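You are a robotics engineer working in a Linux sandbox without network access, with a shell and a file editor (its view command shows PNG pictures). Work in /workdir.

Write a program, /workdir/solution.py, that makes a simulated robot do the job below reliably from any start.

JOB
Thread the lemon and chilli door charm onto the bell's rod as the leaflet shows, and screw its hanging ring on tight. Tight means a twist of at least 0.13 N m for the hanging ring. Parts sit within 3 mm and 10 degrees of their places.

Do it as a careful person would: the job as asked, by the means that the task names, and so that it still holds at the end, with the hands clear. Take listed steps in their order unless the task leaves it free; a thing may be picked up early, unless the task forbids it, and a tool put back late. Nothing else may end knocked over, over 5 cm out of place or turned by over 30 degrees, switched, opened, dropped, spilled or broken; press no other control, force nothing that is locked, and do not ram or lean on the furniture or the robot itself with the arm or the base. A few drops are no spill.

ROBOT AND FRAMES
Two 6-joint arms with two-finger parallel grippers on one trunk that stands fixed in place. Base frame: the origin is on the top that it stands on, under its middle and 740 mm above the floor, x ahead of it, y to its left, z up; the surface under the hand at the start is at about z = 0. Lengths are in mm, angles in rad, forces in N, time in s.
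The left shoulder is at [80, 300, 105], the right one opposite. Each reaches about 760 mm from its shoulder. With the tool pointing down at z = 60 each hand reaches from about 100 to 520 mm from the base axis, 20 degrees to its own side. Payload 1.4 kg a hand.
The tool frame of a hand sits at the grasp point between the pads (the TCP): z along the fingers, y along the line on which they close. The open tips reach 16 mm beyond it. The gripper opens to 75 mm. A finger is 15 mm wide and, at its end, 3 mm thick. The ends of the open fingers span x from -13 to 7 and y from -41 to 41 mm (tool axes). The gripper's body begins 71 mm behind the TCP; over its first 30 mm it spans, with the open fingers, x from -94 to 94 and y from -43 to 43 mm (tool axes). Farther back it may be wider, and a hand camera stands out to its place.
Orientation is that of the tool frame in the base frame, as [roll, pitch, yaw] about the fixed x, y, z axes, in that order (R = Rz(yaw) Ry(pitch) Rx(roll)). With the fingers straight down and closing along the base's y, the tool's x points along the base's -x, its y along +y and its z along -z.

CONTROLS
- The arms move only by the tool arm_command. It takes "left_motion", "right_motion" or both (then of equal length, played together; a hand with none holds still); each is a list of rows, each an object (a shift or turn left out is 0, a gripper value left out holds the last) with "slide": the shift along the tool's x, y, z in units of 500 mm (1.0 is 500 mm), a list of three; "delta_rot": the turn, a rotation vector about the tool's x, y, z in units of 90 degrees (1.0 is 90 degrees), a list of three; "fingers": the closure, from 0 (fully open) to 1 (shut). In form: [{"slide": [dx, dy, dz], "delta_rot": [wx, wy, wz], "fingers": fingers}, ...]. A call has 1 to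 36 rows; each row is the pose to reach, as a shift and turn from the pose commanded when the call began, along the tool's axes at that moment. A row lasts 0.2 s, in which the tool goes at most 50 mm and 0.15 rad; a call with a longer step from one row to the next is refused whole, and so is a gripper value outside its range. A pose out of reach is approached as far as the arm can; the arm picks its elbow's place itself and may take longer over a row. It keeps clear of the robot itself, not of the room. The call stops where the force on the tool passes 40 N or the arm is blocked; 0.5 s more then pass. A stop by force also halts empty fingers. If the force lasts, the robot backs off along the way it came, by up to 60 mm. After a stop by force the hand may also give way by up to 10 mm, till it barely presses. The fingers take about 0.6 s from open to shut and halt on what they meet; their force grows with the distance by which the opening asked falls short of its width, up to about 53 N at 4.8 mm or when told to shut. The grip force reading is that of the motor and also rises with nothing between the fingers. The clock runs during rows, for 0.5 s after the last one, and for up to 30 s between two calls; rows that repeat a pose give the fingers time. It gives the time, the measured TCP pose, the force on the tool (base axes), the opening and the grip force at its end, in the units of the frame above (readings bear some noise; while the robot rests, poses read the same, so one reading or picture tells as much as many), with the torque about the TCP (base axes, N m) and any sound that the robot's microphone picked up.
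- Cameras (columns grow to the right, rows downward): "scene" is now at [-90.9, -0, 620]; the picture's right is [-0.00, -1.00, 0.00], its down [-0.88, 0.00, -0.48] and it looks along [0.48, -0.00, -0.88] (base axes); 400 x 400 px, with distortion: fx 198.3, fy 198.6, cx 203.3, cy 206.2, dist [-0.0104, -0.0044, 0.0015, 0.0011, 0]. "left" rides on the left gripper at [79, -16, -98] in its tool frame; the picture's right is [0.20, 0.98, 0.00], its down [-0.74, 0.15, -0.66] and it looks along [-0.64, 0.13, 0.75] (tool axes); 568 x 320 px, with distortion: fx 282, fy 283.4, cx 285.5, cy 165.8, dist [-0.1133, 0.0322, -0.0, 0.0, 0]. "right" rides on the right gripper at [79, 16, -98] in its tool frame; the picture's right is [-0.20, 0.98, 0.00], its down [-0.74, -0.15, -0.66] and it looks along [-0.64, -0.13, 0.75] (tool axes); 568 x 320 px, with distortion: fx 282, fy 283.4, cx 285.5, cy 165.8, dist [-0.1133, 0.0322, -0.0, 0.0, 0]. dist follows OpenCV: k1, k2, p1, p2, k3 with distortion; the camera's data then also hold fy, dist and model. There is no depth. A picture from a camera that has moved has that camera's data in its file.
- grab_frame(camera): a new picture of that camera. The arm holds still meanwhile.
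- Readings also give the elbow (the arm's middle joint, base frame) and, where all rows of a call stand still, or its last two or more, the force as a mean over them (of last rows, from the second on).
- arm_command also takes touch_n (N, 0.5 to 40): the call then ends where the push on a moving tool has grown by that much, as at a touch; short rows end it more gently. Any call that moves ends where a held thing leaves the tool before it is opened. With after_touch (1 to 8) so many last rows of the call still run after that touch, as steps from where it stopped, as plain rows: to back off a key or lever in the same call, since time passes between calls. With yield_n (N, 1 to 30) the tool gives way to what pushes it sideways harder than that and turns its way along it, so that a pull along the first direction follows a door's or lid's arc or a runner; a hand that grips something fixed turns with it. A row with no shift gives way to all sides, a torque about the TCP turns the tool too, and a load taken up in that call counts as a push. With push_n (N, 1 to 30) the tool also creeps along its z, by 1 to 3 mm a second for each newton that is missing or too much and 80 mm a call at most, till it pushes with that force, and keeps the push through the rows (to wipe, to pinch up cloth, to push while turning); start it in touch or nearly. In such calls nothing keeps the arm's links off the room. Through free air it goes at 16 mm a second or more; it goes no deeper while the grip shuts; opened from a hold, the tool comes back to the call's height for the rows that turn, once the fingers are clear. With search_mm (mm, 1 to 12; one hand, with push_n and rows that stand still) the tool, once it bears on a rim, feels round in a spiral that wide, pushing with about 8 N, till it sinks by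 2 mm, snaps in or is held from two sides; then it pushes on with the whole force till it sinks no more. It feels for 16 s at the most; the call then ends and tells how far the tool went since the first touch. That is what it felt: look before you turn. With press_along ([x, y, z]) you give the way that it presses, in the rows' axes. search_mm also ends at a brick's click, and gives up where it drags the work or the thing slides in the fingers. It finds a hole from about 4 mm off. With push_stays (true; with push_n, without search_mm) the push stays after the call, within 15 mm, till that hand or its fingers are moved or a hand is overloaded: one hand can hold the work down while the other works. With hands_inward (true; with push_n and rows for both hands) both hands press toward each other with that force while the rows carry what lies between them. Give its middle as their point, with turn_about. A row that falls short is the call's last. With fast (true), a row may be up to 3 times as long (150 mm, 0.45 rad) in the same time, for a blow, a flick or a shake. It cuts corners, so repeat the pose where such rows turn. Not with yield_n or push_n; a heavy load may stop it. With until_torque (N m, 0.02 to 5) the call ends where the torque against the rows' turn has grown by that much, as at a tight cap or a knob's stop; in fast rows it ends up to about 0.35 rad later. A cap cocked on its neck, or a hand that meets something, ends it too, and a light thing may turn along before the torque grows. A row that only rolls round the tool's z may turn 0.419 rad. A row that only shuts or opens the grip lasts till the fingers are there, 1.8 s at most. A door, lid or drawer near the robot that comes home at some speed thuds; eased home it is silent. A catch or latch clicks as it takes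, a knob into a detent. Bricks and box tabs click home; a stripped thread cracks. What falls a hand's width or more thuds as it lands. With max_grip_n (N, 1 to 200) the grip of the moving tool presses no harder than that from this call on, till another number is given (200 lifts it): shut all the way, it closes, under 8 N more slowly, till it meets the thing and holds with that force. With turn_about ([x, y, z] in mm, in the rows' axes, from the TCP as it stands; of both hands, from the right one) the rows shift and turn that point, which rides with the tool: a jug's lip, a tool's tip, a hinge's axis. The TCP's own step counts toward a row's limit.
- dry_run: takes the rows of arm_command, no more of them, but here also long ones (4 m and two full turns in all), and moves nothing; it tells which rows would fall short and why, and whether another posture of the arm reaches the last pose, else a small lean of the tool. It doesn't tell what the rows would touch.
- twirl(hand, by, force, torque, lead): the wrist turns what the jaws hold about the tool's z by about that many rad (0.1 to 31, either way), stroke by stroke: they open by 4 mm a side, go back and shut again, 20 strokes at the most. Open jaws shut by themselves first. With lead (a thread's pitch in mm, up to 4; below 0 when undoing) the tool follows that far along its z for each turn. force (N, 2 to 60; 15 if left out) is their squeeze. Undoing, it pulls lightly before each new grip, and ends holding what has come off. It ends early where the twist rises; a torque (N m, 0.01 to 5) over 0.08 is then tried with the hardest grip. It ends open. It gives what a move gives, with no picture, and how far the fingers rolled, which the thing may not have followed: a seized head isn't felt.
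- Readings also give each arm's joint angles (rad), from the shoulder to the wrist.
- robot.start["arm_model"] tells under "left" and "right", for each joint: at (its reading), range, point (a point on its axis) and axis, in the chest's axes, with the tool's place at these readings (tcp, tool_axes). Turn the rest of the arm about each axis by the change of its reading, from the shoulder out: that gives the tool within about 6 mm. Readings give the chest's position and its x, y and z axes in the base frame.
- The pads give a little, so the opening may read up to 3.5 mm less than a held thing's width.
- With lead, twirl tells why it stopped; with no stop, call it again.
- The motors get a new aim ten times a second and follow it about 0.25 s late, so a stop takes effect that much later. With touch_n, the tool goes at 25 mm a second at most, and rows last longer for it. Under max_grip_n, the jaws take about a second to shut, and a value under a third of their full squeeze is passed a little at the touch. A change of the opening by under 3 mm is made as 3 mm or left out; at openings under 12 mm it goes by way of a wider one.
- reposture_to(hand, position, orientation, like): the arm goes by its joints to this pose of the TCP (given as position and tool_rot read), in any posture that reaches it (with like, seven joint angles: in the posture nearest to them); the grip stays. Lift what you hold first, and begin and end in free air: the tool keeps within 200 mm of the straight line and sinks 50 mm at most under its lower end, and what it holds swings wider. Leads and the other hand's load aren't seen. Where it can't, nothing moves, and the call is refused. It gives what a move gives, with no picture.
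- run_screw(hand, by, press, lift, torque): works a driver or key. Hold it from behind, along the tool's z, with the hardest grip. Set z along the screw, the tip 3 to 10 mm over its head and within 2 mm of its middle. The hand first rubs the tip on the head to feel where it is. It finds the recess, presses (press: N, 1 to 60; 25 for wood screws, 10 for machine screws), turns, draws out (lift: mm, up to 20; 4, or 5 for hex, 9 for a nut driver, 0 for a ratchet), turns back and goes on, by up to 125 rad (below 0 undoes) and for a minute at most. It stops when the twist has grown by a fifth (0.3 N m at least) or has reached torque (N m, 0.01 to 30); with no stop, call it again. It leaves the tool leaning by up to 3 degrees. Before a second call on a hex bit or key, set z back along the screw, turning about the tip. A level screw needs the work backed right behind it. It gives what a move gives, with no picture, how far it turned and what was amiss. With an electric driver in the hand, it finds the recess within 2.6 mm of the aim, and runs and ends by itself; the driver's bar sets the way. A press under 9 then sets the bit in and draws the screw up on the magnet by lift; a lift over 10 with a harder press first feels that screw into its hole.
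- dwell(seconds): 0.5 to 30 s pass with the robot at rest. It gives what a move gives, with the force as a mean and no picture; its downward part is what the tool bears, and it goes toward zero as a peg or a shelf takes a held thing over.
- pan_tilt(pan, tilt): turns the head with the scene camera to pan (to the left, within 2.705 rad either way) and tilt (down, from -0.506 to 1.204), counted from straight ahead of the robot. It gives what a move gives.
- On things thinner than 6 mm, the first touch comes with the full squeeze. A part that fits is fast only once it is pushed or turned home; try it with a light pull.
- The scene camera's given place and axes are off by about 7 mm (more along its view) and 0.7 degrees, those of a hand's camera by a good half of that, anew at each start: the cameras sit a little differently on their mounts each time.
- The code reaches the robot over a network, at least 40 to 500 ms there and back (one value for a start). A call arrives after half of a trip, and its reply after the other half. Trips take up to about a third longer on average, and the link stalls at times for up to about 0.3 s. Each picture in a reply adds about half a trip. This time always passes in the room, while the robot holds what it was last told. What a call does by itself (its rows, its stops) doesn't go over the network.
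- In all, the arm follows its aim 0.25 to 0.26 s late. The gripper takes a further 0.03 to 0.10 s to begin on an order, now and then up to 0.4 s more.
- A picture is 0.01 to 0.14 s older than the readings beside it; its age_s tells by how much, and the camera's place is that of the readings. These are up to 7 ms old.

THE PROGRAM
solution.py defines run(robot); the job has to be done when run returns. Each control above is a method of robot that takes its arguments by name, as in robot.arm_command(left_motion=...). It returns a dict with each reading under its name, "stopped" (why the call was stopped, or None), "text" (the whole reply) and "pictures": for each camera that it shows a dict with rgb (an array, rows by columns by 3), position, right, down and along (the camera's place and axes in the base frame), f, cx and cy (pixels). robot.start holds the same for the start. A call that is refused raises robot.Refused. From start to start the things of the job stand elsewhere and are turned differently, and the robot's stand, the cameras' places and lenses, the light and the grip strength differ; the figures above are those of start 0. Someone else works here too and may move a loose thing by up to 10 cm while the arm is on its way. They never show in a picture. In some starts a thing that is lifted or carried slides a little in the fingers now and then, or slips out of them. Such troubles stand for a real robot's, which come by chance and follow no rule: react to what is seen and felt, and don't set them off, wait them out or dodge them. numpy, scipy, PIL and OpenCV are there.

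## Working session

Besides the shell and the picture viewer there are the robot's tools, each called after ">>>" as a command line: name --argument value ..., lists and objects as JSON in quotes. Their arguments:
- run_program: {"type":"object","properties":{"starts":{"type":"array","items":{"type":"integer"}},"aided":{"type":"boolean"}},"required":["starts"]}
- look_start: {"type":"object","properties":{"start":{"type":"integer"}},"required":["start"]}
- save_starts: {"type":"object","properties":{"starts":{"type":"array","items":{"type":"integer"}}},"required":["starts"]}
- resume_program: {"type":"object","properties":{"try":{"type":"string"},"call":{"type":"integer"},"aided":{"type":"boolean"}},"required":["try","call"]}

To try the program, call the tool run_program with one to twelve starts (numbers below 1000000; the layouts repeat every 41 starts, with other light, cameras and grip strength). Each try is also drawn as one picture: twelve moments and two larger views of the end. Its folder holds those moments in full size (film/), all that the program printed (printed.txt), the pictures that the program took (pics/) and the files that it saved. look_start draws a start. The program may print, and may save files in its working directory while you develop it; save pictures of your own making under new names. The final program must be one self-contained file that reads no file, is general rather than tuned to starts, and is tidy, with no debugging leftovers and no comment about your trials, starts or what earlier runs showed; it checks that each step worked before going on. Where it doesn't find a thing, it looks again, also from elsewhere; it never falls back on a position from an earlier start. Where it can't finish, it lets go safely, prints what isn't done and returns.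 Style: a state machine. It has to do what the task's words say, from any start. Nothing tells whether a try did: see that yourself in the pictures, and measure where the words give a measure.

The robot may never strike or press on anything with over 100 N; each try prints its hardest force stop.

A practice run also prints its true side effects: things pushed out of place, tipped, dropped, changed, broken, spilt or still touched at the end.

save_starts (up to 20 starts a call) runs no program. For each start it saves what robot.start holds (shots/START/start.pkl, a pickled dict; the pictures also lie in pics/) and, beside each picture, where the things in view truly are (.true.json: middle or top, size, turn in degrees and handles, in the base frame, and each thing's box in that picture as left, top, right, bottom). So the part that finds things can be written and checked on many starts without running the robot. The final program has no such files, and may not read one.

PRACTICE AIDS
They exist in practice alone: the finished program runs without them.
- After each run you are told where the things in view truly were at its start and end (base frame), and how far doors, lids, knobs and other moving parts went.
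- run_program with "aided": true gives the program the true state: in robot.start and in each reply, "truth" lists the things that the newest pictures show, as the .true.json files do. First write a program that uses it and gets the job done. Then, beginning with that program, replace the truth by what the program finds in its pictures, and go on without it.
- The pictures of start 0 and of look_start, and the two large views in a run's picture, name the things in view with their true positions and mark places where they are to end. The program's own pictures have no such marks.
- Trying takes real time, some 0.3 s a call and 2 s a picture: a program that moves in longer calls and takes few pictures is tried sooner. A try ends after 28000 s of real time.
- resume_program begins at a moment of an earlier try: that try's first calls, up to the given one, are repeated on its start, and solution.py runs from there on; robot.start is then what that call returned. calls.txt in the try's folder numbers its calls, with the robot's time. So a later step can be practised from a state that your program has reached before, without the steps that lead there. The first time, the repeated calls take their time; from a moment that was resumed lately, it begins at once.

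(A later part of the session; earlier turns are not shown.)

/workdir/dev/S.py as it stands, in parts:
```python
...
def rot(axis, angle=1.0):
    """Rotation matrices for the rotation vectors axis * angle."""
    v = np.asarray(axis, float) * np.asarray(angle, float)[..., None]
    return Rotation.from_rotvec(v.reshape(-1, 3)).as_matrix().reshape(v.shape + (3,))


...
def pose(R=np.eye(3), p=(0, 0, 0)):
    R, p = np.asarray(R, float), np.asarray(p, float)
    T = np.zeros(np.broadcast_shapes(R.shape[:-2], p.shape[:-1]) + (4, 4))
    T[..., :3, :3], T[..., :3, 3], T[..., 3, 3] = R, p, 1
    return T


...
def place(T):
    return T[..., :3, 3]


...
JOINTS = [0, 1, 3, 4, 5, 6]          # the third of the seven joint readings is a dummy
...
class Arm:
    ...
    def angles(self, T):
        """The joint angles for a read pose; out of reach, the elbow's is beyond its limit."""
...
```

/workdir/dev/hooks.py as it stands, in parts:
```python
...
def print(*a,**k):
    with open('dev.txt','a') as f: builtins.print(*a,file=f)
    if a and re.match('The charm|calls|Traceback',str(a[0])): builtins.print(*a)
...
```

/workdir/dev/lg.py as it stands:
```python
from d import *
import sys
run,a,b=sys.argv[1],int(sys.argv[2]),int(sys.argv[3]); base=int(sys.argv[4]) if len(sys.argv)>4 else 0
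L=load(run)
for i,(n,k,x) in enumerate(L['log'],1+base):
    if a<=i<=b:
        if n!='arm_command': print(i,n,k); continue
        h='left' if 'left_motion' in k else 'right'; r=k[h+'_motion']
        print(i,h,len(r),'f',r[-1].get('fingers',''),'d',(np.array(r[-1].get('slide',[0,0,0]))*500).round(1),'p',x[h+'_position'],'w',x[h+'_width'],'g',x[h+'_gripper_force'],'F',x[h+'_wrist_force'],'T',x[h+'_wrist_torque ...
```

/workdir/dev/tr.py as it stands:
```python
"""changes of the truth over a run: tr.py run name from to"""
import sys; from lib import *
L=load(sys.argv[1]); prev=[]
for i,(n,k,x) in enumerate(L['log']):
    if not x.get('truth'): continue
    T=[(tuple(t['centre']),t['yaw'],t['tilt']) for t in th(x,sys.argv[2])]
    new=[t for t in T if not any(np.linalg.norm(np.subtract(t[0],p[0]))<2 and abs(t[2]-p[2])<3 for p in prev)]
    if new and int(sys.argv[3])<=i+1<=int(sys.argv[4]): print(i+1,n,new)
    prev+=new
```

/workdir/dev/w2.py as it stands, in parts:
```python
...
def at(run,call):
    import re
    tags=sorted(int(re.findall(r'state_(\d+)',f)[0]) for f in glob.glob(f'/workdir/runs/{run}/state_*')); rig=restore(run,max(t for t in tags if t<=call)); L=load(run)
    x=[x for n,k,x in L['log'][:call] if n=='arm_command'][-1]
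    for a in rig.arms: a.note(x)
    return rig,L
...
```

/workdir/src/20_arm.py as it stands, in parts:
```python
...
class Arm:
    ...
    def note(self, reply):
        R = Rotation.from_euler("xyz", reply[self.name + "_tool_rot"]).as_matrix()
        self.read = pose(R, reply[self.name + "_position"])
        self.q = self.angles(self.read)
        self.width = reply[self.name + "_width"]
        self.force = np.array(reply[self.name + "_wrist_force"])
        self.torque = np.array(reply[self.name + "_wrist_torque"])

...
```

View /workdir/runs/042_start324/film.png

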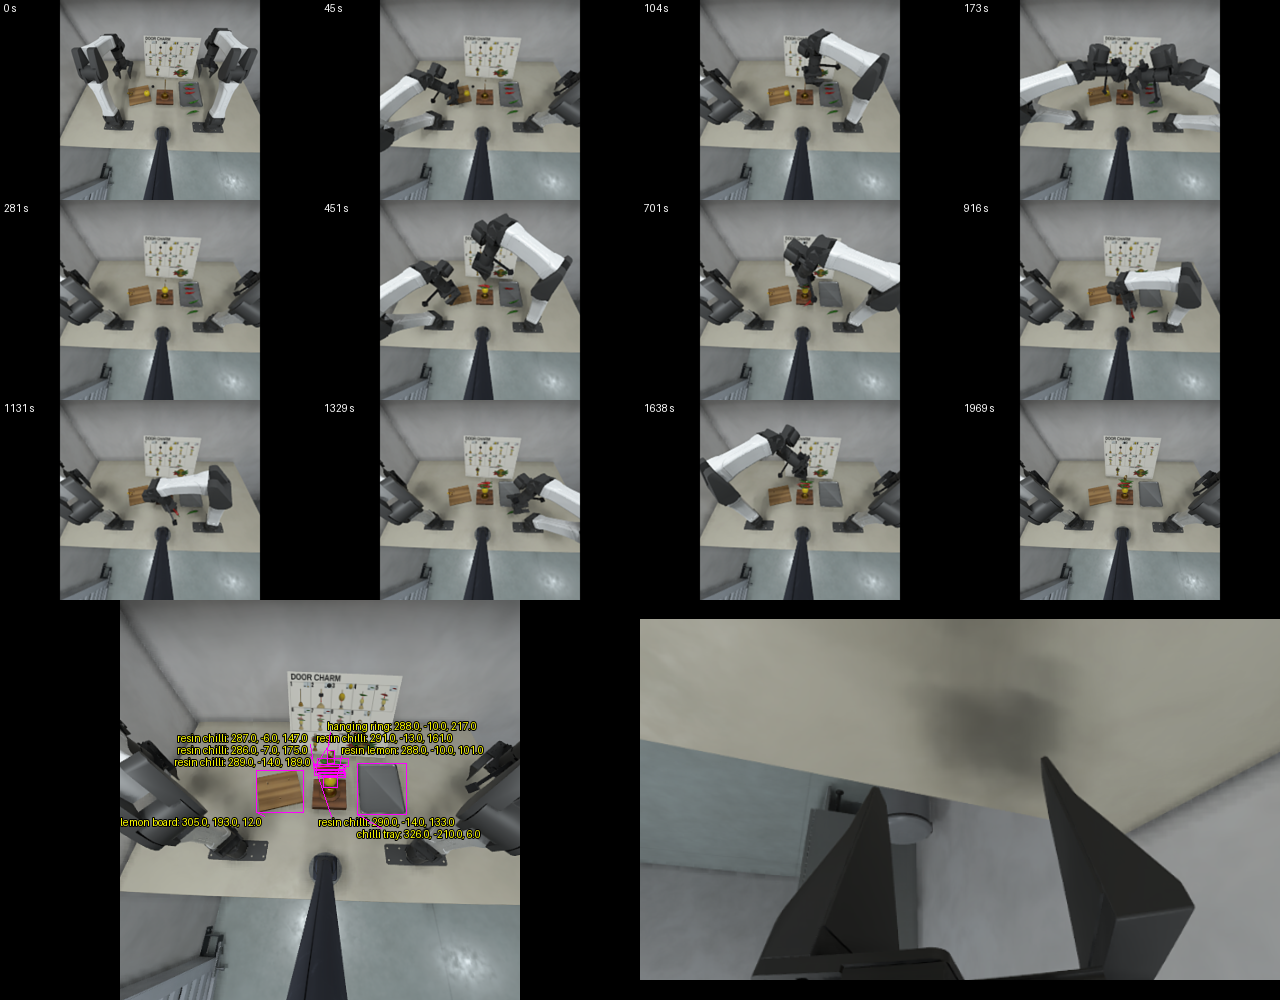

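```bash
cd /workdir && awk '/#190 /||/#19[0-9] /||/#2[0-9][0-9] /{p=1} /#4[0-9][0-9] /{p=0} p' runs/042_start324/dev.txt | cut -c1-230 | head -70
```

```text
  538 #195 line_up [19s cpu 1] az-74 t27 r0 depth 62
  547 #199 thread [9s cpu 0] 
  558 #202 check [11s cpu 0] green [292. -12. 162.] err [3.1 0.7 0.7] tilt 1/0 yaw 3 0.86 z 161.7 yaw 15.4 rod [286.0, -10.0, 114.0] y-90.0 t0
  579 #208 find [20s cpu 1] red c [ 367. -211.   11.] err [-3.5 -1.8  0.1] tilt 0/0 yaw 2 0.90 right az-93 t20 r-0 w17+16
  604 #217 pick [25s cpu 0] w 16.1 red c [ 364. -208.   69.] err [-2.8  0.1 -2.3] tilt 2/0 yaw 2
   sight 0.86 0.85 [101.  83.] [40. 34.] miss [32.2 17.4  9.1] lean [-3.6 -3.2] tip [289.4 -12.4 209.1]
   sight 0.84 0.85 [94. 92.] [26. 33.] miss [7.5 8.1 4.8] lean [-1.8 -1.6] tip [287.2 -12.6 209. ]
  630 #228 line_up FAILED 
LINE_UP: a straight move is out of the right arm's reach
  630 #229 recover [0s cpu 0] 
   sight 0.85 0.88 [98. 95.] [39. 35.] miss [-19.6   4.8  11. ] lean [-0.6 -1.2] tip [288.1 -12.3 207.7]
   sight 0.82 0.82 [94. 90.] [11. 35.] miss [4.8 6.  6. ] lean [-1.4 -1.7] tip [287.5 -12.4 207.7]
  642 #238 line_up FAILED 
LINE_UP: a straight move is out of the right arm's reach
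  642 #239 recover [0s cpu 0] 
   sight 0.82 0.88 [ 88. 103.] [39. 33.] miss [-21.9   1.4   9.6] lean [-0.4 -0.8] tip [288.2 -11.8 207.3]
   sight 0.83 0.87 [95. 91.] [ 4. 33.] miss [2.5 3.6 4.1] lean [-0.8 -1.3] tip [288.  -11.9 207.2]
   sight 0.84 0.88 [92. 95.] [ 5. 33.] miss [3.  3.4 4.1] lean [-1. -1.] tip [287.5 -11.9 207.2]
   sight 0.82 0.90 [90. 94.] [ 2. 33.] miss [1.6 1.6 2.5] lean [ 0.1 -0.3] tip [287.2 -11.9 207.2]
   sight 0.84 0.85 [91. 97.] [ 2. 33.] miss [1.2 1.1 4.3] lean [-0.4 -0.5] tip [287.  -11.9 207.1]
   sight 0.83 0.89 [91. 96.] [ 3. 34.] miss [1.4 0.9 4.3] lean [-0.3 -0.5] tip [286.8 -11.8 207.2]
   sight 0.83 0.87 [93. 95.] [ 1. 34.] miss [0.2 0.1 5.1] lean [-0.4 -0.7] tip [286.8 -11.8 207.2]
  663 #263 line_up [21s cpu 1] az96 t22 r1 depth 48
   HEARD 274 ['heard: thud']
  687 #275 thread [24s cpu 0] 
  694 #277 check FAILED r w29.1 F[4.  4.5 4.1] q[ 1.05  0.13  1.07  1.47  1.49 -0.18] 
CHECK: the right arm was stopped: right hand out of reach, approached as far as the arm can
  696 #278 recover [2s cpu 0] 
  711 #284 check FAILED 
CHECK: the red chilli is not on the rod
  711 #284 recover [0s cpu 0] 
  729 #291 find [18s cpu 3] red c [226. -37.  28.] err [0.5 0.3 0.7] tilt 172/180 yaw -1 0.85 right az-42 t0 r20 w17+16
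  753 #299 pick [24s cpu 0] w 17.9 red c [225. -68.  94.] err [-1.2 -1.5  1.4] tilt 150/153 yaw -1
  773 #305 lay_down [20s cpu 0] 
  785 #312 find [12s cpu 4] red c [143. -75.   8.] err [2.3 1.8 0.5] tilt 177/180 yaw -1 0.90 right az-16 t-0 r-21 w17+5
  807 #320 pick [22s cpu 0] w 18.2 red c [144. -62.  69.] err [-1.8 -0.4  1.7] tilt 176/180 yaw -2
  821 #324 lay_down FAILED r w16.1 F[ 0.6  6.8 -0.2] q[ 1.5   0.29  1.83  1.34  1.53 -1.66] 
LAY_DOWN: the right hand was stopped on its way down
  822 #325 recover FAILED r w16.1 F[0.4 0.9 0.1] q[ 1.5   0.29  1.84  1.33  1.53 -1.66] 
RECOVER: the right arm was stopped: right hand out of reach, approached as far as the arm can
  824 #327 recover [2s cpu 0] 
  843 #333 lay_down [20s cpu 0] 
  857 #339 find [13s cpu 3] red c [148. -74.   8.] err [0.5 0.4 0.6] tilt 180/180 yaw -2 0.90 right az0 t0 r-12 w17+16
  881 #348 pick [24s cpu 0] w 16.1 red c [146. -67.  69.] err [-0.1 -1.5  1.2] tilt 176/166 yaw -1
  896 #353 lay_down [14s cpu 0] 
  907 #358 find [11s cpu 5] red c [144. -67.   8.] err [-1.  -0.9  0.7] tilt 178/180 yaw -1 0.87 right az16 t-1 r-14 w17+16
  928 #366 pick [22s cpu 0] w 16.1 red c [144. -67.  70.] err [ 0.1 -1.1  0.8] tilt 173/164 yaw -2
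  944 #371 lay_down [15s cpu 0] 
  956 #376 find [13s cpu 3] red c [142. -73.   7.] err [-1.  -1.1  0.5] tilt 178/180 yaw -1 0.89 right az28 t-0 r-22 w17+5
  976 #384 pick [20s cpu 0] w 18.2 red c [144. -74.  66.] err [-0.4 -0.7  0.9] tilt 178/180 yaw -0
  993 #390 lay_down [17s cpu 0] 
 1003 #395 find [10s cpu 2] red c [141. -84.   8.] err [1.9 1.  0.7] tilt 174/180 yaw -1 0.91 right az152 t0 r-18 w17+6
```

```bash
cd /workdir/dev && python lg.py 042_start324 262 278 | cut -c1-260; python tr.py 042_start324 'resin chilli' 268 276 | cut -c1-260; grep -B3 -A12 "#89 line_up" ../runs/042_start325/dev.txt | cut -c1-200;  grep -B3 -A12 "#133 line_up" ../runs/042_start316/dev.txt | cut -c1-200
```

```text
262 grab_frame {'camera': 'right'}
263 grab_frame {'camera': 'left'}
264 right 5 f  d [ 7.   0.9 14.3] p [270.4, -3.6, 242.3] w 16.1 g 21.3 F [1.5, 1.3, 6.1] T [-0.12, 0.05, -0.05]  
265 right 11 f  d [ 0.  0. -0.] p [270.2, -3.4, 242.1] w 16.1 g 21.5 F [0.7, 1.7, 5.4] T [-0.03, 0.02, 0.0]  
266 right 3 f  d [ -7.   -0.9 -14.3] p [277.7, 6.0, 247.9] w 16.1 g 21.3 F [-1.7, -1.0, -5.5] T [0.51, -0.38, 0.06]  
267 right 11 f  d [-1.9  0.   0.9] p [277.3, 8.5, 248.8] w 16.1 g 21.6 F [0.0, 0.2, -1.1] T [0.54, -0.36, 0.06]  
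268 right 4 f  d [ 7.   0.9 14.3] p [269.6, -2.1, 242.2] w 16.1 g 21.9 F [1.9, 1.0, 5.5] T [-0.08, 0.05, -0.05]  
269 right 11 f  d [-0.  0. -0.] p [270.2, -1.0, 241.8] w 16.1 g 21.4 F [-0.4, 0.2, 3.4] T [0.04, -0.02, -0.03]  
270 right 3 f  d [ -7.   -0.9 -14.3] p [276.3, 6.3, 246.0] w 16.1 g 21.1 F [-2.6, -1.4, -5.1] T [0.46, -0.35, 0.04]  
271 right 11 f  d [ 3.7 -0.  -1.8] p [278.0, 4.9, 246.2] w 16.1 g 21.4 F [0.3, 1.6, -1.5] T [0.49, -0.43, -0.05]  
272 right 4 f  d [ 7.   0.9 14.3] p [267.7, -8.4, 227.4] w 16.1 g 21.2 F [2.4, 2.2, 2.6] T [0.13, -0.04, 0.0]  
273 right 8 f  d [12.3  1.6 25.1] p [262.5, -13.8, 200.2] w 16.1 g 21.7 F [1.0, 1.4, 2.3] T [0.0, -0.06, -0.03]  
274 right 1 f 0.612 d [0 0 0] p [262.4, -13.8, 200.3] w 29.1 g 0.1 F [1.2, 0.9, 2.2] T [0.04, -0.04, 0.03]  {'heard': 'thud'}
275 right 6 f  d [-19.2  -2.4 -39.4] p [278.2, 3.3, 248.3] w 29.1 g 0.0 F [-3.9, -2.1, -8.2] T [0.47, -0.43, 0.07]  
276 left 21 f  d [ 129.2  398.  -135.6] p [221.0, 492.9, 171.4] w 74.9 g 0.0 F [-0.6, -1.5, -2.9] T [0.07, -0.02, 0.08]  
277 right 26 f  d [-26.1  53.6  -3.5] p [220.1, -9.5, 278.5] w 29.1 g 0.1 F [4.0, 4.5, 4.1] T [0.37, -0.22, 0.07]  
278 right 7 f  d [ -8.  -32.8  27.8] p [253.4, -8.8, 254.4] w 29.1 g 0.1 F [1.4, 3.0, 2.1] T [0.21, -0.14, -0.09]  
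269 arm_command [((274.0, -15.0, 216.0), 96.0, 1)]
270 arm_command [((281.0, -6.0, 219.0), 96.0, 1), ((287.0, -14.0, 133.0), -89.0, 0)]
272 arm_command [((270.0, -22.0, 202.0), 96.0, 4)]
273 arm_command [((264.0, -29.0, 176.0), 96.0, 5)]
274 arm_command [((225.0, -37.0, 27.0), 139.0, 180), ((294.0, -12.0, 162.0), -75.0, 2), ((289.0, -5.0, 148.0), 82.0, 2), ((292.0, -13.0, 134.0), -89.0, 2)]
  233 #74 find [17s cpu 3] lemon [281. 199.  36.] err [-0.3  1.6  0.5] tilt 0/0 0.96 left az-80 t30 r0 w45+16
  255 #82 pick [22s cpu 0] w 41.6 lemon [275. 226.  96.] err [-0.1  3.5 16.8] tilt 1/7
   sight 0.04 0.45 [1. 4.] [ 0. 62.] miss [-0.9  2.9 11.4] lean [-0.1 -0.1] tip [286.2  42.1 208.8]
  272 #89 line_up FAILED 
LINE_UP: the lemon and the rod don't show as expected
  272 #90 recover [0s cpu 0] 
   sight 0.04 0.49 [0. 5.] [ 0. 69.] miss [-1.2  2.  11.9] lean [-0.1 -0.1] tip [286.2  41.8 208.9]
  282 #96 line_up FAILED 
LINE_UP: the lemon and the rod don't show as expected
  282 #97 recover [0s cpu 0] 
   sight 0.03 0.40 [0. 4.] [ 0. 49.] miss [-1.6  1.6 11.6] lean [ 0.3 -0.1] tip [286.2  41.8 208.9]
  292 #103 line_up FAILED 
LINE_UP: the lemon and the rod don't show as expected
  319 #110 recover [27s cpu 0] 
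  345 #118 find [26s cpu 2] lemon [165. 397.  23.] err [-2.2  3.3  2. ] tilt 100/79 0.92 left az42 t-15 r-0 w45+16
  368 #126 pick [22s cpu 0] w 43.0 lemon [175. 406.  83.] err [-1.7  2.5  0.6] tilt 80/79
  320 #117 find [25s cpu 5] green [ 408. -162.   12.] err [-1.7 -1.3  0.5] tilt 0/0 yaw 2 0.91 right az-84 t30 r0 w17+16
  338 #125 pick [19s cpu 0] w 14.3 green [ 407. -145.   71.] err [  2.7 -30.7  -7.5] tilt 15/14 yaw -3
   sight 0.26 0.66 [30. 30.] [33. 56.] miss [-23.9  -6.8   6.3] lean [-0.1  7.8] tip [287.1  42.2 206.6]
  359 #133 line_up FAILED 
LINE_UP: the green chilli and the rod don't show as expected
  359 #134 recover [0s cpu 0] 
   sight 0.26 0.67 [37. 26.] [32. 57.] miss [-24.2  -2.8   7.7] lean [-0.1  0.2] tip [287.   41.3 207. ]
  367 #140 line_up FAILED 
LINE_UP: the green chilli and the rod don't show as expected
  367 #141 recover [0s cpu 0] 
   sight 0.30 0.67 [36. 40.] [33. 55.] miss [-23.7  -0.8   7.6] lean [-0.5 -1. ] tip [286.9  41.  207.2]
  376 #147 line_up FAILED 
LINE_UP: the green chilli and the rod don't show as expected
  397 #154 recover [21s cpu 1] 
  436 #167 find [39s cpu 8] green [137.  16.   8.] err [-1.4  0.9  0.5] tilt 0/0 yaw -0 0.72 left az-100 t-0 r0 w17+16
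  464 #176 pick [29s cpu 1] w 16.1 green [137.  13.  69.] err [-2.3 -1.6  5.3] tilt 1/0 yaw 2
```

```bash
cd /workdir && cat src/20_arm.py; cd dev; cat > t21.py <<'E'
from w2 import *
run='042_start324'
rig,L=at(run,217); a=rig.arms[1]
print(a.low if hasattr(a,'low') else '', a.high if hasattr(a,'high') else '')
for i in range(217,279):
    n,k,x=L['log'][i-1]
    if n=='arm_command' and 'right_motion' in k:
        a.note(x); C=[t for t in x.get('truth',[]) if t['name']=='resin chilli' and t['centre'][2]>170]; B=[t for t in x.get('truth',[]) if t['name']=='bell rod']
        print(i,len(k['right_motion']),(np.array(k['right_motion'][-1].get('slide',[0,0,0]))*500).round(1),a.q.round(3),x['right_position'],x['right_wrist_force'],[c['centre'] for c in C],[(b['centre'],b['tilt']) for b in B],[k for k in x if 'reach' in k])
E
python t21.py
```

```text
# ------------------------------------------------------------------------------ arm model

JOINTS = [0, 1, 3, 4, 5, 6]          # the third of the seven joint readings is a dummy
FULL_OPENING = 75.0
FOOT_HALF, FOOT_TOP = np.array([38.0, 102.0]), 8.0     # of the plate on which an arm stands
COLUMN_RADIUS, COLUMN_TOP = 36.0, 67.0                 # of the column on that plate


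class Arm:
    """Kinematics of one arm, as the motors read it and as it truly stands.

    Joint angles q are always the motors' readings.  The calibration holds the joints' zero
    errors (6), the camera's mounting error (6) and the tool's error in the home posture (3).
    """

    HOME = np.array([0.007, 0.45, 1.3, 1.41, 1.566, 0.005])
    SPREAD = np.r_[np.array([0.6, 0.4, 0.4, 3.0, 1.5, 3.5]) * DEG,
                   [3.5] * 3, [0.4 * DEG] * 3, [1.5] * 3]
    SAG_PER_NM = np.array([0, 0.025, 0.015, 0.2, 0.1, 0.2]) * DEG
    PLAY = np.array([0, 0.05, 0.1, 0.2, 0.17, 0.1]) * DEG
    STIFFNESS = np.array([80.0, 80, 80, 10, 10, 10])             # N m for a rad of lag
    LINK_KG = np.array([0, 1.3, 1.0, 0.45, 0.4, 0.6])

    def __init__(self, name, start):
        self.name, self.side = name, 1 if name == "left" else -1
        model, chest = start["arm_model"][name], np.array(start["chest position"])
        self.zero = np.array(model["at"])[JOINTS]
        self.limits = np.array(model["range"])[JOINTS]
        self.point = np.array(model["point"])[JOINTS] + chest
        self.axis = unit(np.array(model["axis"])[JOINTS])
        self.flange = pose_from_axes(model["tool_axes"], model["tcp"] + chest)
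        p = self.point
        stretched = self.zero[2] - angle_about(self.axis[1], p[2] - p[1], p[3] - p[2])
        self.limits[2, 0] = stretched + 0.15           # keeps off the elbow's singularity
        self.limits[4] += [0.2, -0.2]                  # and off the wrist's
        self.wrist = p[4] + self.axis[4] * dot(p[5] - p[4], self.axis[4])
        self.mass_at = np.array([p[0], (p[1] + p[2]) / 2, (p[2] + p[3]) / 2, (p[3] + p[4]) / 2,
                                 p[5], mapped(self.flange, [-35, 0, -90])])
        self.note(start)
        self.mount = inverse(self.read) @ camera_pose(start["pictures"][name])
        self.aim = self.read                           # the pose last commanded
        self.set_calibration(np.zeros(15))
        self.foot = pose(p=p[0] * [1, 1, 0])
        self.parked = self.q                           # where it waits while the other arm works
        self.load = None                               # the part in the fingers
        self.grasp = None                              # its pose in the tool frame
        self.held_width = None                         # the opening as it read when it was gripped
        self.way_out = []                              # poses that lead out of close quarters

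    def note(self, reply):
        R = Rotation.from_euler("xyz", reply[self.name + "_tool_rot"]).as_matrix()
        self.read = pose(R, reply[self.name + "_position"])
        self.q = self.angles(self.read)
        self.width = reply[self.name + "_width"]
        self.force = np.array(reply[self.name + "_wrist_force"])
        self.torque = np.array(reply[self.name + "_wrist_torque"])

    def links(self, q):
        """The motion of each link from the model's posture to q."""
        motions = about(self.point, rot(self.axis, q - self.zero))
        for j in range(1, 6):
            motions[..., j, :, :] = motions[..., j - 1, :, :] @ motions[..., j, :, :]
        return motions

    def reading(self, q):
        return self.links(q)[..., 5, :, :] @ self.flange

    def angles(self, T):
        """The joint angles for a read pose; out of reach, the elbow's is beyond its limit."""
        p, a, n = self.point, self.axis, self.axis[1]
        G = T @ inverse(self.flange)
        wrist = mapped(G, self.wrist) - p[0]
        d1 = angle_about(a[0], self.wrist - p[0], wrist)
        R, wrist = rot(a[0], -d1) @ axes(G), p[0] + turned(rot(a[0], -d1), wrist)
        last = turned(R, a[5])
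        pitch = angle_about(n, np.cross(n, a[5]), np.cross(n, last))
        d5 = angle_about(a[4], a[5], turned(rot(n, -pitch), last))
        d6 = angle_about(a[5], n, turned(rot(a[4], -d5) @ rot(n, -pitch) @ R, n))
        span = wrist + turned(rot(n, pitch), p[3] - self.wrist) - p[1]
        upper, fore = p[2] - p[1], p[3] - p[2]
        cos = (dot(span, span) - upper @ upper - fore @ fore) / (2 * norm(upper) * norm(fore))
        d3 = np.arccos(np.clip(cos, -1, 1)) - angle_about(n, upper, fore)
        d2 = angle_about(n, upper + turned(rot(n, d3), fore), span)
        return wrap(self.zero + np.stack([d1, d2, d3, pitch - d2 - d3, d5, d6], axis=-1))

    def leeway(self, q):
        """The least angle between a joint and its limit; the wrist keeps off the first axis."""
        limbs = np.diff([*self.point[:4], self.wrist], axis=0)
        pitch = np.cumsum((q - self.zero)[..., :4] * [0, 1, 1, 1], axis=-1)
        outward = np.cos(pitch) @ limbs[:, 0] + np.sin(pitch) @ limbs[:, 2]
        joints = np.minimum(q - self.limits[:, 0], self.limits[:, 1] - q).min(axis=-1)
        return np.minimum(joints, (outward - 25) / 150)

    def sag(self, q):
        """How far the joints give under the arm's own weight, unseen by the motors."""
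        links = self.links(q)
        R, t = axes(links), place(links)
        weight = -9.81e-3 * self.LINK_KG[:, None] * Z
        beyond = np.triu(np.ones((6, 6)))
        moment = beyond @ np.cross(turned(R, self.mass_at) + t, weight)
        moment -= np.cross(turned(R, self.point) + t, beyond @ weight)
        torque = dot(turned(R, self.axis), moment)
        return self.SAG_PER_NM * torque + self.PLAY * np.tanh(torque / 0.15)

    def set_calibration(self, values):
        self.calibration, self.offset = values, values[:6]
        drift = place(self.reading(self.HOME + self.offset) - self.reading(self.HOME))
        self.base = pose(p=values[12:] - drift)
        self.lens = self.mount @ pose(rot(values[9:12]), values[6:9])

    def true_links(self, q):
        return self.base @ self.links(q + self.offset + self.sag(q))

    def tool(self, q=None):
        """The true pose of the tool."""
        return self.true_links(self.q if q is None else q)[..., 5, :, :] @ self.flange

    def solve(self, T):
        """The readings at which the tool truly stands at T."""
        q = self.angles(inverse(self.base) @ T) - self.offset
        return q - self.sag(q)

    def pushing(self, q, point, force):
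        """The command under which the soft arm, held at q, exerts a force at a point."""
        links = self.true_links(q)
        lever = point - turned(axes(links), self.point) - place(links)
        torque = dot(turned(axes(links), self.axis), np.cross(lever, force[..., None, :])) / 1000
        return q + torque / self.STIFFNESS


def camera_pose(picture):
    return pose_from_axes([picture[k] for k in ("right", "down", "along")], picture["position"])
 
218 23 [ 111.6    7.  -204.8] [0.76 0.14 1.27 1.05 1.63 0.13] [358.6, -24.3, 250.7] [-4.5, -2.0, -4.8] [[369.0, -32.0, 219.0]] [([286.0, -10.0, 114.0], 0)] []
219 22 [21.6 60.7 -9.6] [ 0.86  0.36  0.89  1.43  1.28 -0.81] [312.1, 21.6, 253.9] [-1.3, -1.6, -4.4] [[315.0, 9.0, 224.0]] [([286.0, -10.0, 114.0], 0)] []
226 15 [ 9.6 33.4 -5.7] [ 0.9   0.3   0.98  1.44  1.28 -0.78] [285.6, 13.2, 248.1] [0.3, 0.6, -1.8] [[291.0, 1.0, 220.0]] [([286.0, -10.0, 114.0], 0)] []
230 11 [-5.8 22.1 -0.7] [ 0.95  0.24  1.04  1.45  1.28 -0.73] [258.6, 10.6, 252.6] [-1.8, -0.8, -4.8] [[264.0, -2.0, 225.0]] [([286.0, -10.0, 114.0], 0)] []
236 13 [  9.4 -19.6   0.5] [ 0.9   0.29  1.    1.44  1.27 -0.77] [283.2, 10.5, 248.4] [-2.0, -1.4, -5.0] [[288.0, -1.0, 221.0]] [([286.0, -10.0, 114.0], 0)] []
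240 11 [-5.  22.5 -0.3] [ 0.95  0.23  1.06  1.45  1.28 -0.73] [256.2, 7.5, 250.6] [-1.7, -2.7, -4.3] [[261.0, -6.0, 223.0]] [([286.0, -10.0, 114.0], 0)] []
246 13 [  6.2 -22.4   0.3] [ 0.9   0.28  1.02  1.44  1.28 -0.77] [281.6, 8.1, 246.0] [-0.6, 0.9, -2.0] [[286.0, -3.0, 219.0]] [([286.0, -10.0, 114.0], 0)] ['right hand out of reach, approached as far as the arm can']
249 11 [ 0.9  2.5 -4.3] [ 0.9   0.29  1.01  1.45  1.28 -0.77] [281.3, 8.3, 246.0] [0.5, 1.4, -0.9] [[286.0, -4.0, 218.0]] [([286.0, -10.0, 114.0], 0)] ['right hand out of reach, approached as far as the arm can']
252 11 [ 0.6  2.  -3. ] [ 0.9   0.28  1.03  1.45  1.28 -0.77] [279.8, 6.7, 244.1] [1.0, 3.0, -0.2] [[285.0, -6.0, 217.0]] [([286.0, -10.0, 114.0], 0)] ['right hand out of reach, approached as far as the arm can']
255 11 [-0.8  0.9 -3.3] [ 0.9   0.28  1.03  1.45  1.28 -0.77] [279.1, 6.5, 245.7] [0.3, 0.7, -1.6] [[285.0, -6.0, 218.0]] [([286.0, -10.0, 114.0], 0)] []
258 11 [-0.4  0.5 -1.7] [ 0.9   0.28  1.03  1.45  1.28 -0.77] [279.1, 6.5, 245.7] [0.6, 1.0, -0.4] [[285.0, -6.0, 218.0]] [([286.0, -10.0, 114.0], 0)] ['right hand out of reach, approached as far as the arm can']
261 11 [-0.5  0.6 -1.7] [ 0.9   0.27  1.03  1.45  1.28 -0.77] [277.9, 5.4, 246.7] [-0.5, 0.7, -3.0] [[283.0, -7.0, 219.0]] [([286.0, -10.0, 114.0], 0)] []
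264 5 [ 7.   0.9 14.3] [ 0.9   0.21  1.12  1.42  1.28 -0.77] [270.4, -3.6, 242.3] [1.5, 1.3, 6.1] [[274.0, -17.0, 216.0]] [([283.0, -13.0, 115.0], 3)] []
265 11 [ 0.  0. -0.] [ 0.9   0.21  1.12  1.42  1.28 -0.77] [270.2, -3.4, 242.1] [0.7, 1.7, 5.4] [[274.0, -17.0, 216.0]] [([283.0, -13.0, 115.0], 2)] []
266 3 [ -7.   -0.9 -14.3] [ 0.9   0.27  1.03  1.45  1.28 -0.77] [277.7, 6.0, 247.9] [-1.7, -1.0, -5.5] [[283.0, -6.0, 221.0]] [([286.0, -10.0, 114.0], 0)] []
267 11 [-1.9  0.   0.9] [ 0.91  0.27  1.02  1.45  1.28 -0.77] [277.3, 8.5, 248.8] [0.0, 0.2, -1.1] [[283.0, -4.0, 221.0]] [([286.0, -10.0, 114.0], 0)] []
268 4 [ 7.   0.9 14.3] [ 0.91  0.22  1.11  1.43  1.28 -0.77] [269.6, -2.1, 242.2] [1.9, 1.0, 5.5] [[273.0, -16.0, 216.0]] [([283.0, -13.0, 115.0], 3)] []
269 11 [-0.  0. -0.] [ 0.91  0.22  1.12  1.41  1.28 -0.77] [270.2, -1.0, 241.8] [-0.4, 0.2, 3.4] [[274.0, -15.0, 216.0]] [([283.0, -13.0, 115.0], 2)] []
270 3 [ -7.   -0.9 -14.3] [ 0.91  0.27  1.03  1.45  1.28 -0.77] [276.3, 6.3, 246.0] [-2.6, -1.4, -5.1] [[281.0, -6.0, 219.0]] [([285.0, -10.0, 114.0], 0)] []
271 11 [ 3.7 -0.  -1.8] [ 0.9   0.27  1.03  1.45  1.28 -0.77] [278.0, 4.9, 246.2] [0.3, 1.6, -1.5] [[282.0, -7.0, 219.0]] [([285.0, -10.0, 114.0], 0)] []
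272 4 [ 7.   0.9 14.3] [ 0.9   0.23  1.15  1.44  1.28 -0.77] [267.7, -8.4, 227.4] [2.4, 2.2, 2.6] [[270.0, -22.0, 202.0]] [([285.0, -10.0, 114.0], 0)] []
273 8 [12.3  1.6 25.1] [ 0.9   0.18  1.32  1.34  1.28 -0.77] [262.5, -13.8, 200.2] [1.0, 1.4, 2.3] [[264.0, -29.0, 176.0]] [([285.0, -10.0, 114.0], 0)] []
274 1 [0 0 0] [ 0.9   0.18  1.32  1.34  1.28 -0.77] [262.4, -13.8, 200.3] [1.2, 0.9, 2.2] [] [([289.0, -10.0, 115.0], 2)] []
275 6 [-19.2  -2.4 -39.4] [ 0.9   0.26  1.03  1.45  1.28 -0.78] [278.2, 3.3, 248.3] [-3.9, -2.1, -8.2] [] [([285.0, -10.0, 114.0], 0)] []
277 26 [-26.1  53.6  -3.5] [ 1.05  0.13  1.07  1.47  1.49 -0.18] [220.1, -9.5, 278.5] [4.0, 4.5, 4.1] [] [([285.0, -10.0, 114.0], 0)] ['right hand out of reach, approached as far as the arm can']
278 7 [ -8.  -32.8  27.8] [ 0.96  0.19  1.09  1.45  1.37 -0.57] [253.4, -8.8, 254.4] [1.4, 3.0, 2.1] [] [([285.0, -10.0, 114.0], 0)] []
```

```bash
cd /workdir/dev; head -3 ../runs/042_start324/dev.txt | cut -c1-250; cat > t21.py <<'E'
from w2 import *
run='042_start324'
rig,L=at(run,217); a=rig.arms[1]
print(a.limits.T)
# replay the commanded pose from the start, assuming that it is never reset except at stops
a.note(L['start']); cmd=a.read.copy()
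for i,(n,k,x) in enumerate(L['log'],1):
    if n=='arm_command' and 'right_motion' in k:
        r=k['right_motion'][-1]; cmd=cmd@pose(rot(np.array(r.get('delta_rot',[0,0,0.]))*np.pi/2),np.array(r.get('slide',[0,0,0.]))*500); a.note(x)
        if x['stopped']: cmd=a.read.copy()
        ks=[k for k in x if 'reach' in k]
        if 205<i<335 and len(k['right_motion'])>1: print(i,len(k['right_motion']),'cmd',a.angles(cmd).round(2),'q',np.array(x['right_joint angles'])[JOINTS].round(2),(place(cmd)-place(a.read)).round(0),[x[k] for k in ks])
print(L['log'][245][2].get('text'))
print([(k,v) for k,v in L['log'][245][2].items() if k not in('truth',)])
E
python t21.py
```

```text
    8 #4 survey [8s cpu 3] 
  104 #35 calibrate [97s cpu 9] [287.99 -10.45   0.  ] [-0.5  0.1 -0.1  0.1 -0.8 -2.1] [0.2 0.6 0.5 5.8 0.5 2. ] board [306. 194.   0.] tray [ 331. -210.   -0.] leaf [593. -48.   0.]
  131 #42 find [26s cpu 4] coal  [386.  90.  11.] err [-0.8 -0.6  0.5] tilt 40/139 0.95 left az-111 t25 r-0 w23+16
[[-2.58 -1.54  0.39 -1.54  0.23 -2.06]
 [ 3.02  2.06  3.05  1.54  2.91  2.06]]
206 17 cmd [ 0.2   0.22  1.67  1.15  1.48 -0.7 ] q [ 0.2   0.22  1.66  1.15  1.48 -0.7 ] [ 0. -0. -0.] []
207 17 cmd [ 0.28  0.24  1.64  1.11  1.49 -1.3 ] q [ 0.27  0.25  1.63  1.11  1.49 -1.3 ] [-0.  0. -1.] []
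209 22 cmd [0.41 0.12 1.69 1.17 1.63 0.97] q [0.41 0.12 1.7  1.17 1.63 0.97] [-0. -0.  0.] []
210 21 cmd [0.38 0.15 1.77 1.24 1.88 1.99] q [0.38 0.16 1.77 1.24 1.88 1.98] [ 0. -1. -1.] []
213 20 cmd [0.39 0.22 1.96 0.99 1.88 2.  ] q [0.39 0.22 1.96 0.99 1.88 2.  ] [-0.  0. -2.] []
214 11 cmd [0.39 0.22 1.96 0.99 1.88 2.  ] q [0.39 0.22 1.96 0.99 1.88 2.  ] [-0.  0. -2.] []
216 9 cmd [0.39 0.16 1.78 1.23 1.88 2.  ] q [0.39 0.16 1.78 1.23 1.88 2.  ] [ 1. -0.  2.] []
218 23 cmd [0.76 0.13 1.27 1.05 1.63 0.12] q [0.76 0.14 1.27 1.05 1.63 0.13] [-0.  1.  2.] []
219 22 cmd [ 0.87  0.36  0.9   1.48  1.28 -0.81] q [ 0.86  0.36  0.9   1.43  1.28 -0.81] [-8. -9. -5.] []
226 15 cmd [ 0.9   0.31  0.97  1.54  1.28 -0.78] q [ 0.9   0.3   0.99  1.44  1.28 -0.78] [-13. -16.  -3.] []
230 11 cmd [ 0.95  0.24  1.06  1.5   1.28 -0.73] q [ 0.95  0.24  1.04  1.44  1.28 -0.73] [ -9. -12.  -5.] []
236 13 cmd [ 0.9   0.3   0.99  1.54  1.28 -0.77] q [ 0.9   0.29  1.    1.44  1.27 -0.77] [-13. -17.  -4.] []
240 11 cmd [ 0.95  0.23  1.07  1.51  1.28 -0.73] q [ 0.95  0.23  1.06  1.45  1.28 -0.73] [ -9. -13.  -5.] []
246 13 cmd [ 0.9   0.31  0.98  1.55  1.28 -0.77] q [ 0.9   0.29  1.02  1.44  1.28 -0.77] [-11. -15.  -3.] ['row 6 (row 6: joint 4 at its end (1 is at the shoulder); short by 4.0 mm and 0.0 rad)']
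249 11 cmd [ 0.9   0.33  0.92  1.61  1.28 -0.78] q [ 0.9   0.29  1.01  1.44  1.28 -0.77] [-13. -19.   1.] ['row 1 (row 1: joint 4 at its end (1 is at the shoulder); short by 4.0 mm and 0.017 rad)']
252 11 cmd [ 0.9   0.35  0.87  1.66  1.28 -0.79] q [ 0.9   0.28  1.03  1.44  1.28 -0.77] [-13. -19.   5.] ['row 1 (row 1: joint 4 at its end (1 is at the shoulder); short by 3.0 mm and 0.017 rad)']
255 11 cmd [ 0.9   0.37  0.84  1.68  1.28 -0.79] q [ 0.9   0.28  1.03  1.44  1.28 -0.77] [-13. -19.   7.] []
258 11 cmd [ 0.9   0.38  0.81  1.7   1.28 -0.79] q [ 0.9   0.28  1.03  1.44  1.28 -0.77] [-14. -20.   9.] ['row 1 (row 1: joint 4 at its end (1 is at the shoulder); short by 3.0 mm and 0.017 rad)']
261 11 cmd [ 0.9   0.39  0.78  1.72  1.28 -0.8 ] q [ 0.9   0.27  1.03  1.44  1.28 -0.77] [-13. -19.  10.] []
264 5 cmd [ 0.9   0.32  0.95  1.62  1.28 -0.8 ] q [ 0.9   0.22  1.12  1.42  1.28 -0.77] [ -6. -11.  -2.] []
265 11 cmd [ 0.9   0.32  0.95  1.62  1.28 -0.8 ] q [ 0.9   0.22  1.12  1.42  1.28 -0.78] [ -6. -11.  -2.] []
266 3 cmd [ 0.9   0.39  0.78  1.72  1.28 -0.8 ] q [ 0.9   0.27  1.03  1.44  1.28 -0.78] [-13. -19.   8.] []
267 11 cmd [ 0.9   0.4   0.78  1.73  1.28 -0.79] q [ 0.91  0.28  1.02  1.44  1.28 -0.77] [-13. -20.   7.] []
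268 4 cmd [ 0.9   0.33  0.95  1.62  1.28 -0.79] q [ 0.91  0.22  1.11  1.43  1.28 -0.77] [ -6. -11.  -2.] []
269 11 cmd [ 0.9   0.33  0.95  1.62  1.28 -0.79] q [ 0.91  0.22  1.11  1.42  1.28 -0.77] [ -7. -12.  -1.] []
270 3 cmd [ 0.9   0.4   0.78  1.73  1.28 -0.79] q [ 0.91  0.27  1.03  1.44  1.28 -0.77] [-12. -18.  10.] []
271 11 cmd [ 0.89  0.38  0.79  1.72  1.28 -0.8 ] q [ 0.9   0.27  1.03  1.45  1.28 -0.77] [-13. -20.  10.] []
272 4 cmd [ 0.89  0.32  0.96  1.62  1.28 -0.8 ] q [ 0.9   0.24  1.14  1.44  1.28 -0.77] [-3. -8. 13.] []
273 8 cmd [ 0.89  0.24  1.19  1.47  1.28 -0.8 ] q [ 0.9   0.18  1.32  1.34  1.28 -0.77] [-0. -6. 13.] []
275 6 cmd [ 0.89  0.38  0.79  1.72  1.28 -0.8 ] q [ 0.9   0.26  1.03  1.44  1.28 -0.78] [-13. -19.   8.] []
277 26 cmd [1.21 0.16 1.07 1.54 1.97 0.8 ] q [ 1.05  0.13  1.07  1.47  1.48 -0.18] [-11.   8.  -8.] ['row 6 (row 6: joint 4 at its end (1 is at the shoulder); short by 7.0 mm and 0.035 rad)']
278 7 cmd [1.08 0.04 1.3  1.33 1.83 0.36] q [ 0.96  0.19  1.09  1.45  1.37 -0.56] [-13. -16.  -4.] []
279 22 cmd [1.24 0.39 0.91 1.76 2.31 1.62] q [1.2  0.04 1.37 1.18 1.94 0.58] [29. -2.  4.] []
281 17 cmd [ 1.28 -0.24  1.59  1.35  2.25  0.86] q [ 0.77 -0.18  1.5   1.17  1.38 -0.34] [-63.  -6.  -7.] []
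283 19 cmd [ 0.78 -0.25  1.68  0.95  1.56 -0.3 ] q [ 0.7   0.33  0.98  1.42  1.02 -1.18] [-39. -83.   1.] []
285 28 cmd [ 1.14  0.15  1.45  1.48  1.74 -0.23] q [ 1.04  0.12  1.46  1.48  1.64 -1.23] [-46.   4.  -6.] []
287 20 cmd [ 1.21  0.63  0.98  1.53  1.76 -0.26] q [ 1.35  0.28  1.5   1.35  1.69 -1.03] [48. 36.  2.] []
289 26 cmd [1.32 0.22 1.6  1.09 2.09 1.28] q [ 1.25 -0.14  1.96  0.89  1.69  0.33] [38. 69. -2.] []
292 30 cmd [ 1.13 -0.6   2.64  0.36  1.84  2.48] q [ 0.49 -0.14  2.22  0.8   0.96  1.14] [-21.  34.  -6.] []
295 21 cmd [1.28 0.03 2.19 0.7  2.13 2.83] q [ 0.96 -0.22  2.38  0.51  1.6   1.65] [26. 34. -2.] []
296 11 cmd [1.27 0.03 2.2  0.69 2.12 2.82] q [ 0.96 -0.21  2.38  0.49  1.61  1.65] [25. 32. -2.] []
298 12 cmd [ 1.15 -0.59  2.64  0.35  1.85  2.5 ] q [ 0.51 -0.16  2.24  0.79  0.96  1.16] [-18.  36.  -6.] []
300 24 cmd [1.65 0.02 1.76 1.21 2.41 1.02] q [ 1.19 -0.66  2.2   0.88  1.64 -0.3 ] [-31.  91. -13.] []
301 24 cmd [ 1.71  0.24  1.82  0.8   2.2  -0.37] q [ 1.63 -0.68  2.48  0.8   1.68 -1.29] [ 14. 134. -11.] []
303 20 cmd [ 1.63  0.36  1.95  0.5   2.18 -0.47] q [ 1.59 -0.51  2.68  0.41  1.67 -1.33] [ 37. 121. -14.] []
305 10 cmd [ 1.71  0.24  1.83  0.8   2.2  -0.37] q [ 1.63 -0.68  2.49  0.79  1.69 -1.3 ] [ 15. 134.  -9.] []
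306 15 cmd [ 1.57  0.39  1.4   1.24  1.8  -0.61] q [ 1.59 -0.26  2.04  1.23  1.59 -1.47] [ 22. 131. -10.] []
308 17 cmd [1.36 0.42 1.38 1.18 1.75 0.82] q [ 1.43 -0.    1.88  1.16  1.57 -0.01] [ 42. 129.  -8.] []
309 17 cmd [1.28 0.43 1.41 1.13 1.73 1.4 ] q [1.35 0.1  1.81 1.12 1.55 0.59] [ 70. 117.  -5.] []
313 23 cmd [1.13 0.42 1.51 1.31 1.48 2.29] q [1.18 0.3  1.68 1.41 1.59 1.43] [49. 95. -4.] []
316 20 cmd [1.16 0.45 1.72 1.06 1.48 2.32] q [1.18 0.28 1.95 1.16 1.6  1.44] [ 44. 112.  -9.] []
317 11 cmd [1.16 0.46 1.73 1.05 1.48 2.32] q [1.18 0.28 1.95 1.16 1.6  1.44] [ 45. 112. -11.] []
319 10 cmd [1.15 0.42 1.51 1.31 1.48 2.3 ] q [1.18 0.27 1.71 1.4  1.6  1.44] [ 47. 100.  -5.] []
321 25 cmd [ 1.27  0.49  1.22  1.41  1.69 -0.03] q [ 1.34  0.16  1.65  1.36  1.62 -0.85] [23. 72. -4.] []
322 25 cmd [ 1.31  0.77  0.95  1.56  1.43 -0.95] q [ 1.49  0.32  1.65  1.48  1.54 -1.67] [ 55. 101.  -4.] []
324 20 cmd [ 1.33  0.74  1.27  1.27  1.42 -0.93] q [ 1.5   0.3   1.83  1.33  1.53 -1.66] [ 47. 113. -37.] ["row 6 (row 6: the arm would meet the robot's body; short by 5.0 mm and 0.0 rad)"]
325 9 cmd [ 1.31  0.75  1.1   1.42  1.43 -0.95] q [ 1.5   0.3   1.84  1.33  1.53 -1.66] [ 57. 119.   2.] ["row 1 (row 1: the arm would meet the robot's body; short by 5.0 mm and 0.0 rad)"]
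326 5 cmd [ 1.29  0.8   0.86  1.6   1.43 -0.97] q [ 1.49  0.31  1.66  1.48  1.53 -1.67] [ 64. 108.   4.] []
328 23 cmd [1.35 0.16 1.52 1.04 2.07 1.03] q [ 1.26 -0.21  1.88  0.96  1.54  0.16] [53. 86.  5.] []
329 22 cmd [ 1.55 -0.14  2.23  0.68  2.19  2.34] q [ 0.91 -0.64  2.48  0.77  1.33  0.98] [  8. 126.  -4.] []
331 20 cmd [1.45 0.02 2.35 0.31 2.15 2.22] q [ 0.98 -0.47  2.65  0.4   1.35  1.04] [ 35. 117.  -7.] []
333 10 cmd [ 1.55 -0.14  2.23  0.68  2.19  2.33] q [ 0.92 -0.64  2.48  0.77  1.33  0.99] [ 10. 126.  -3.] []
334 19 cmd [ 1.34 -0.1   2.1   0.89  1.69  2.42] q [ 0.92 -0.26  2.17  1.16  1.4   1.11] [ -2. 129.  -8.] []
None
[('stopped', None), ('t', 652.0), ('left_position', [185.6, 59.8, 240.3]), ('left_tool_rot', [-3.059, 1.098, 2.705]), ('left_wrist_force', [0.0, 0.4, -0.4]), ('left_wrist_torque', [0.0, 0.0, -0.03]), ('left_width', 74.9), ('left_gripper_force', 0.1), ('left_joint angles', [1.48, -0.567, 0.0, 2.072, 0.785, 2.382, 0.607]), ('left_elbow', [49.0, 421.1, 327.9]), ('right_position', [281.6, 8.1, 246.0]), ('right_tool_rot', [-3.054, 0.484, -1.394]), ('right_wrist_force', [-0.6, 0.9, -2.0]), ('right_wrist_torque', [0.46, -0.36, -0.04]), ('right_width', 16.1), ('right_gripper_force', 21.9), ('right_joint angles', [0.897, 0.286, 0.0, 1.016, 1.443, 1.276, -0.77]), ('right_elbow', [119.0, -226.0, 357.8]), ('right hand out of reach, approached as far as the arm can', 'row 6 (row 6: joint 4 at its end (1 is at the shoulder); short by 4.0 mm and 0.0 rad)'), ("right joints allow a turn about the tool's z of", [0.175, -1.222]), ('chest position', [0.3, 0.1, 104.9]), ('chest axes', [[1.0, 0.0, 0.0], [0.0, 1.0, 0.0], [0.0, 0.0, 1.0]]), ('head pan, tilt', [0.033, 1.084])]
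```

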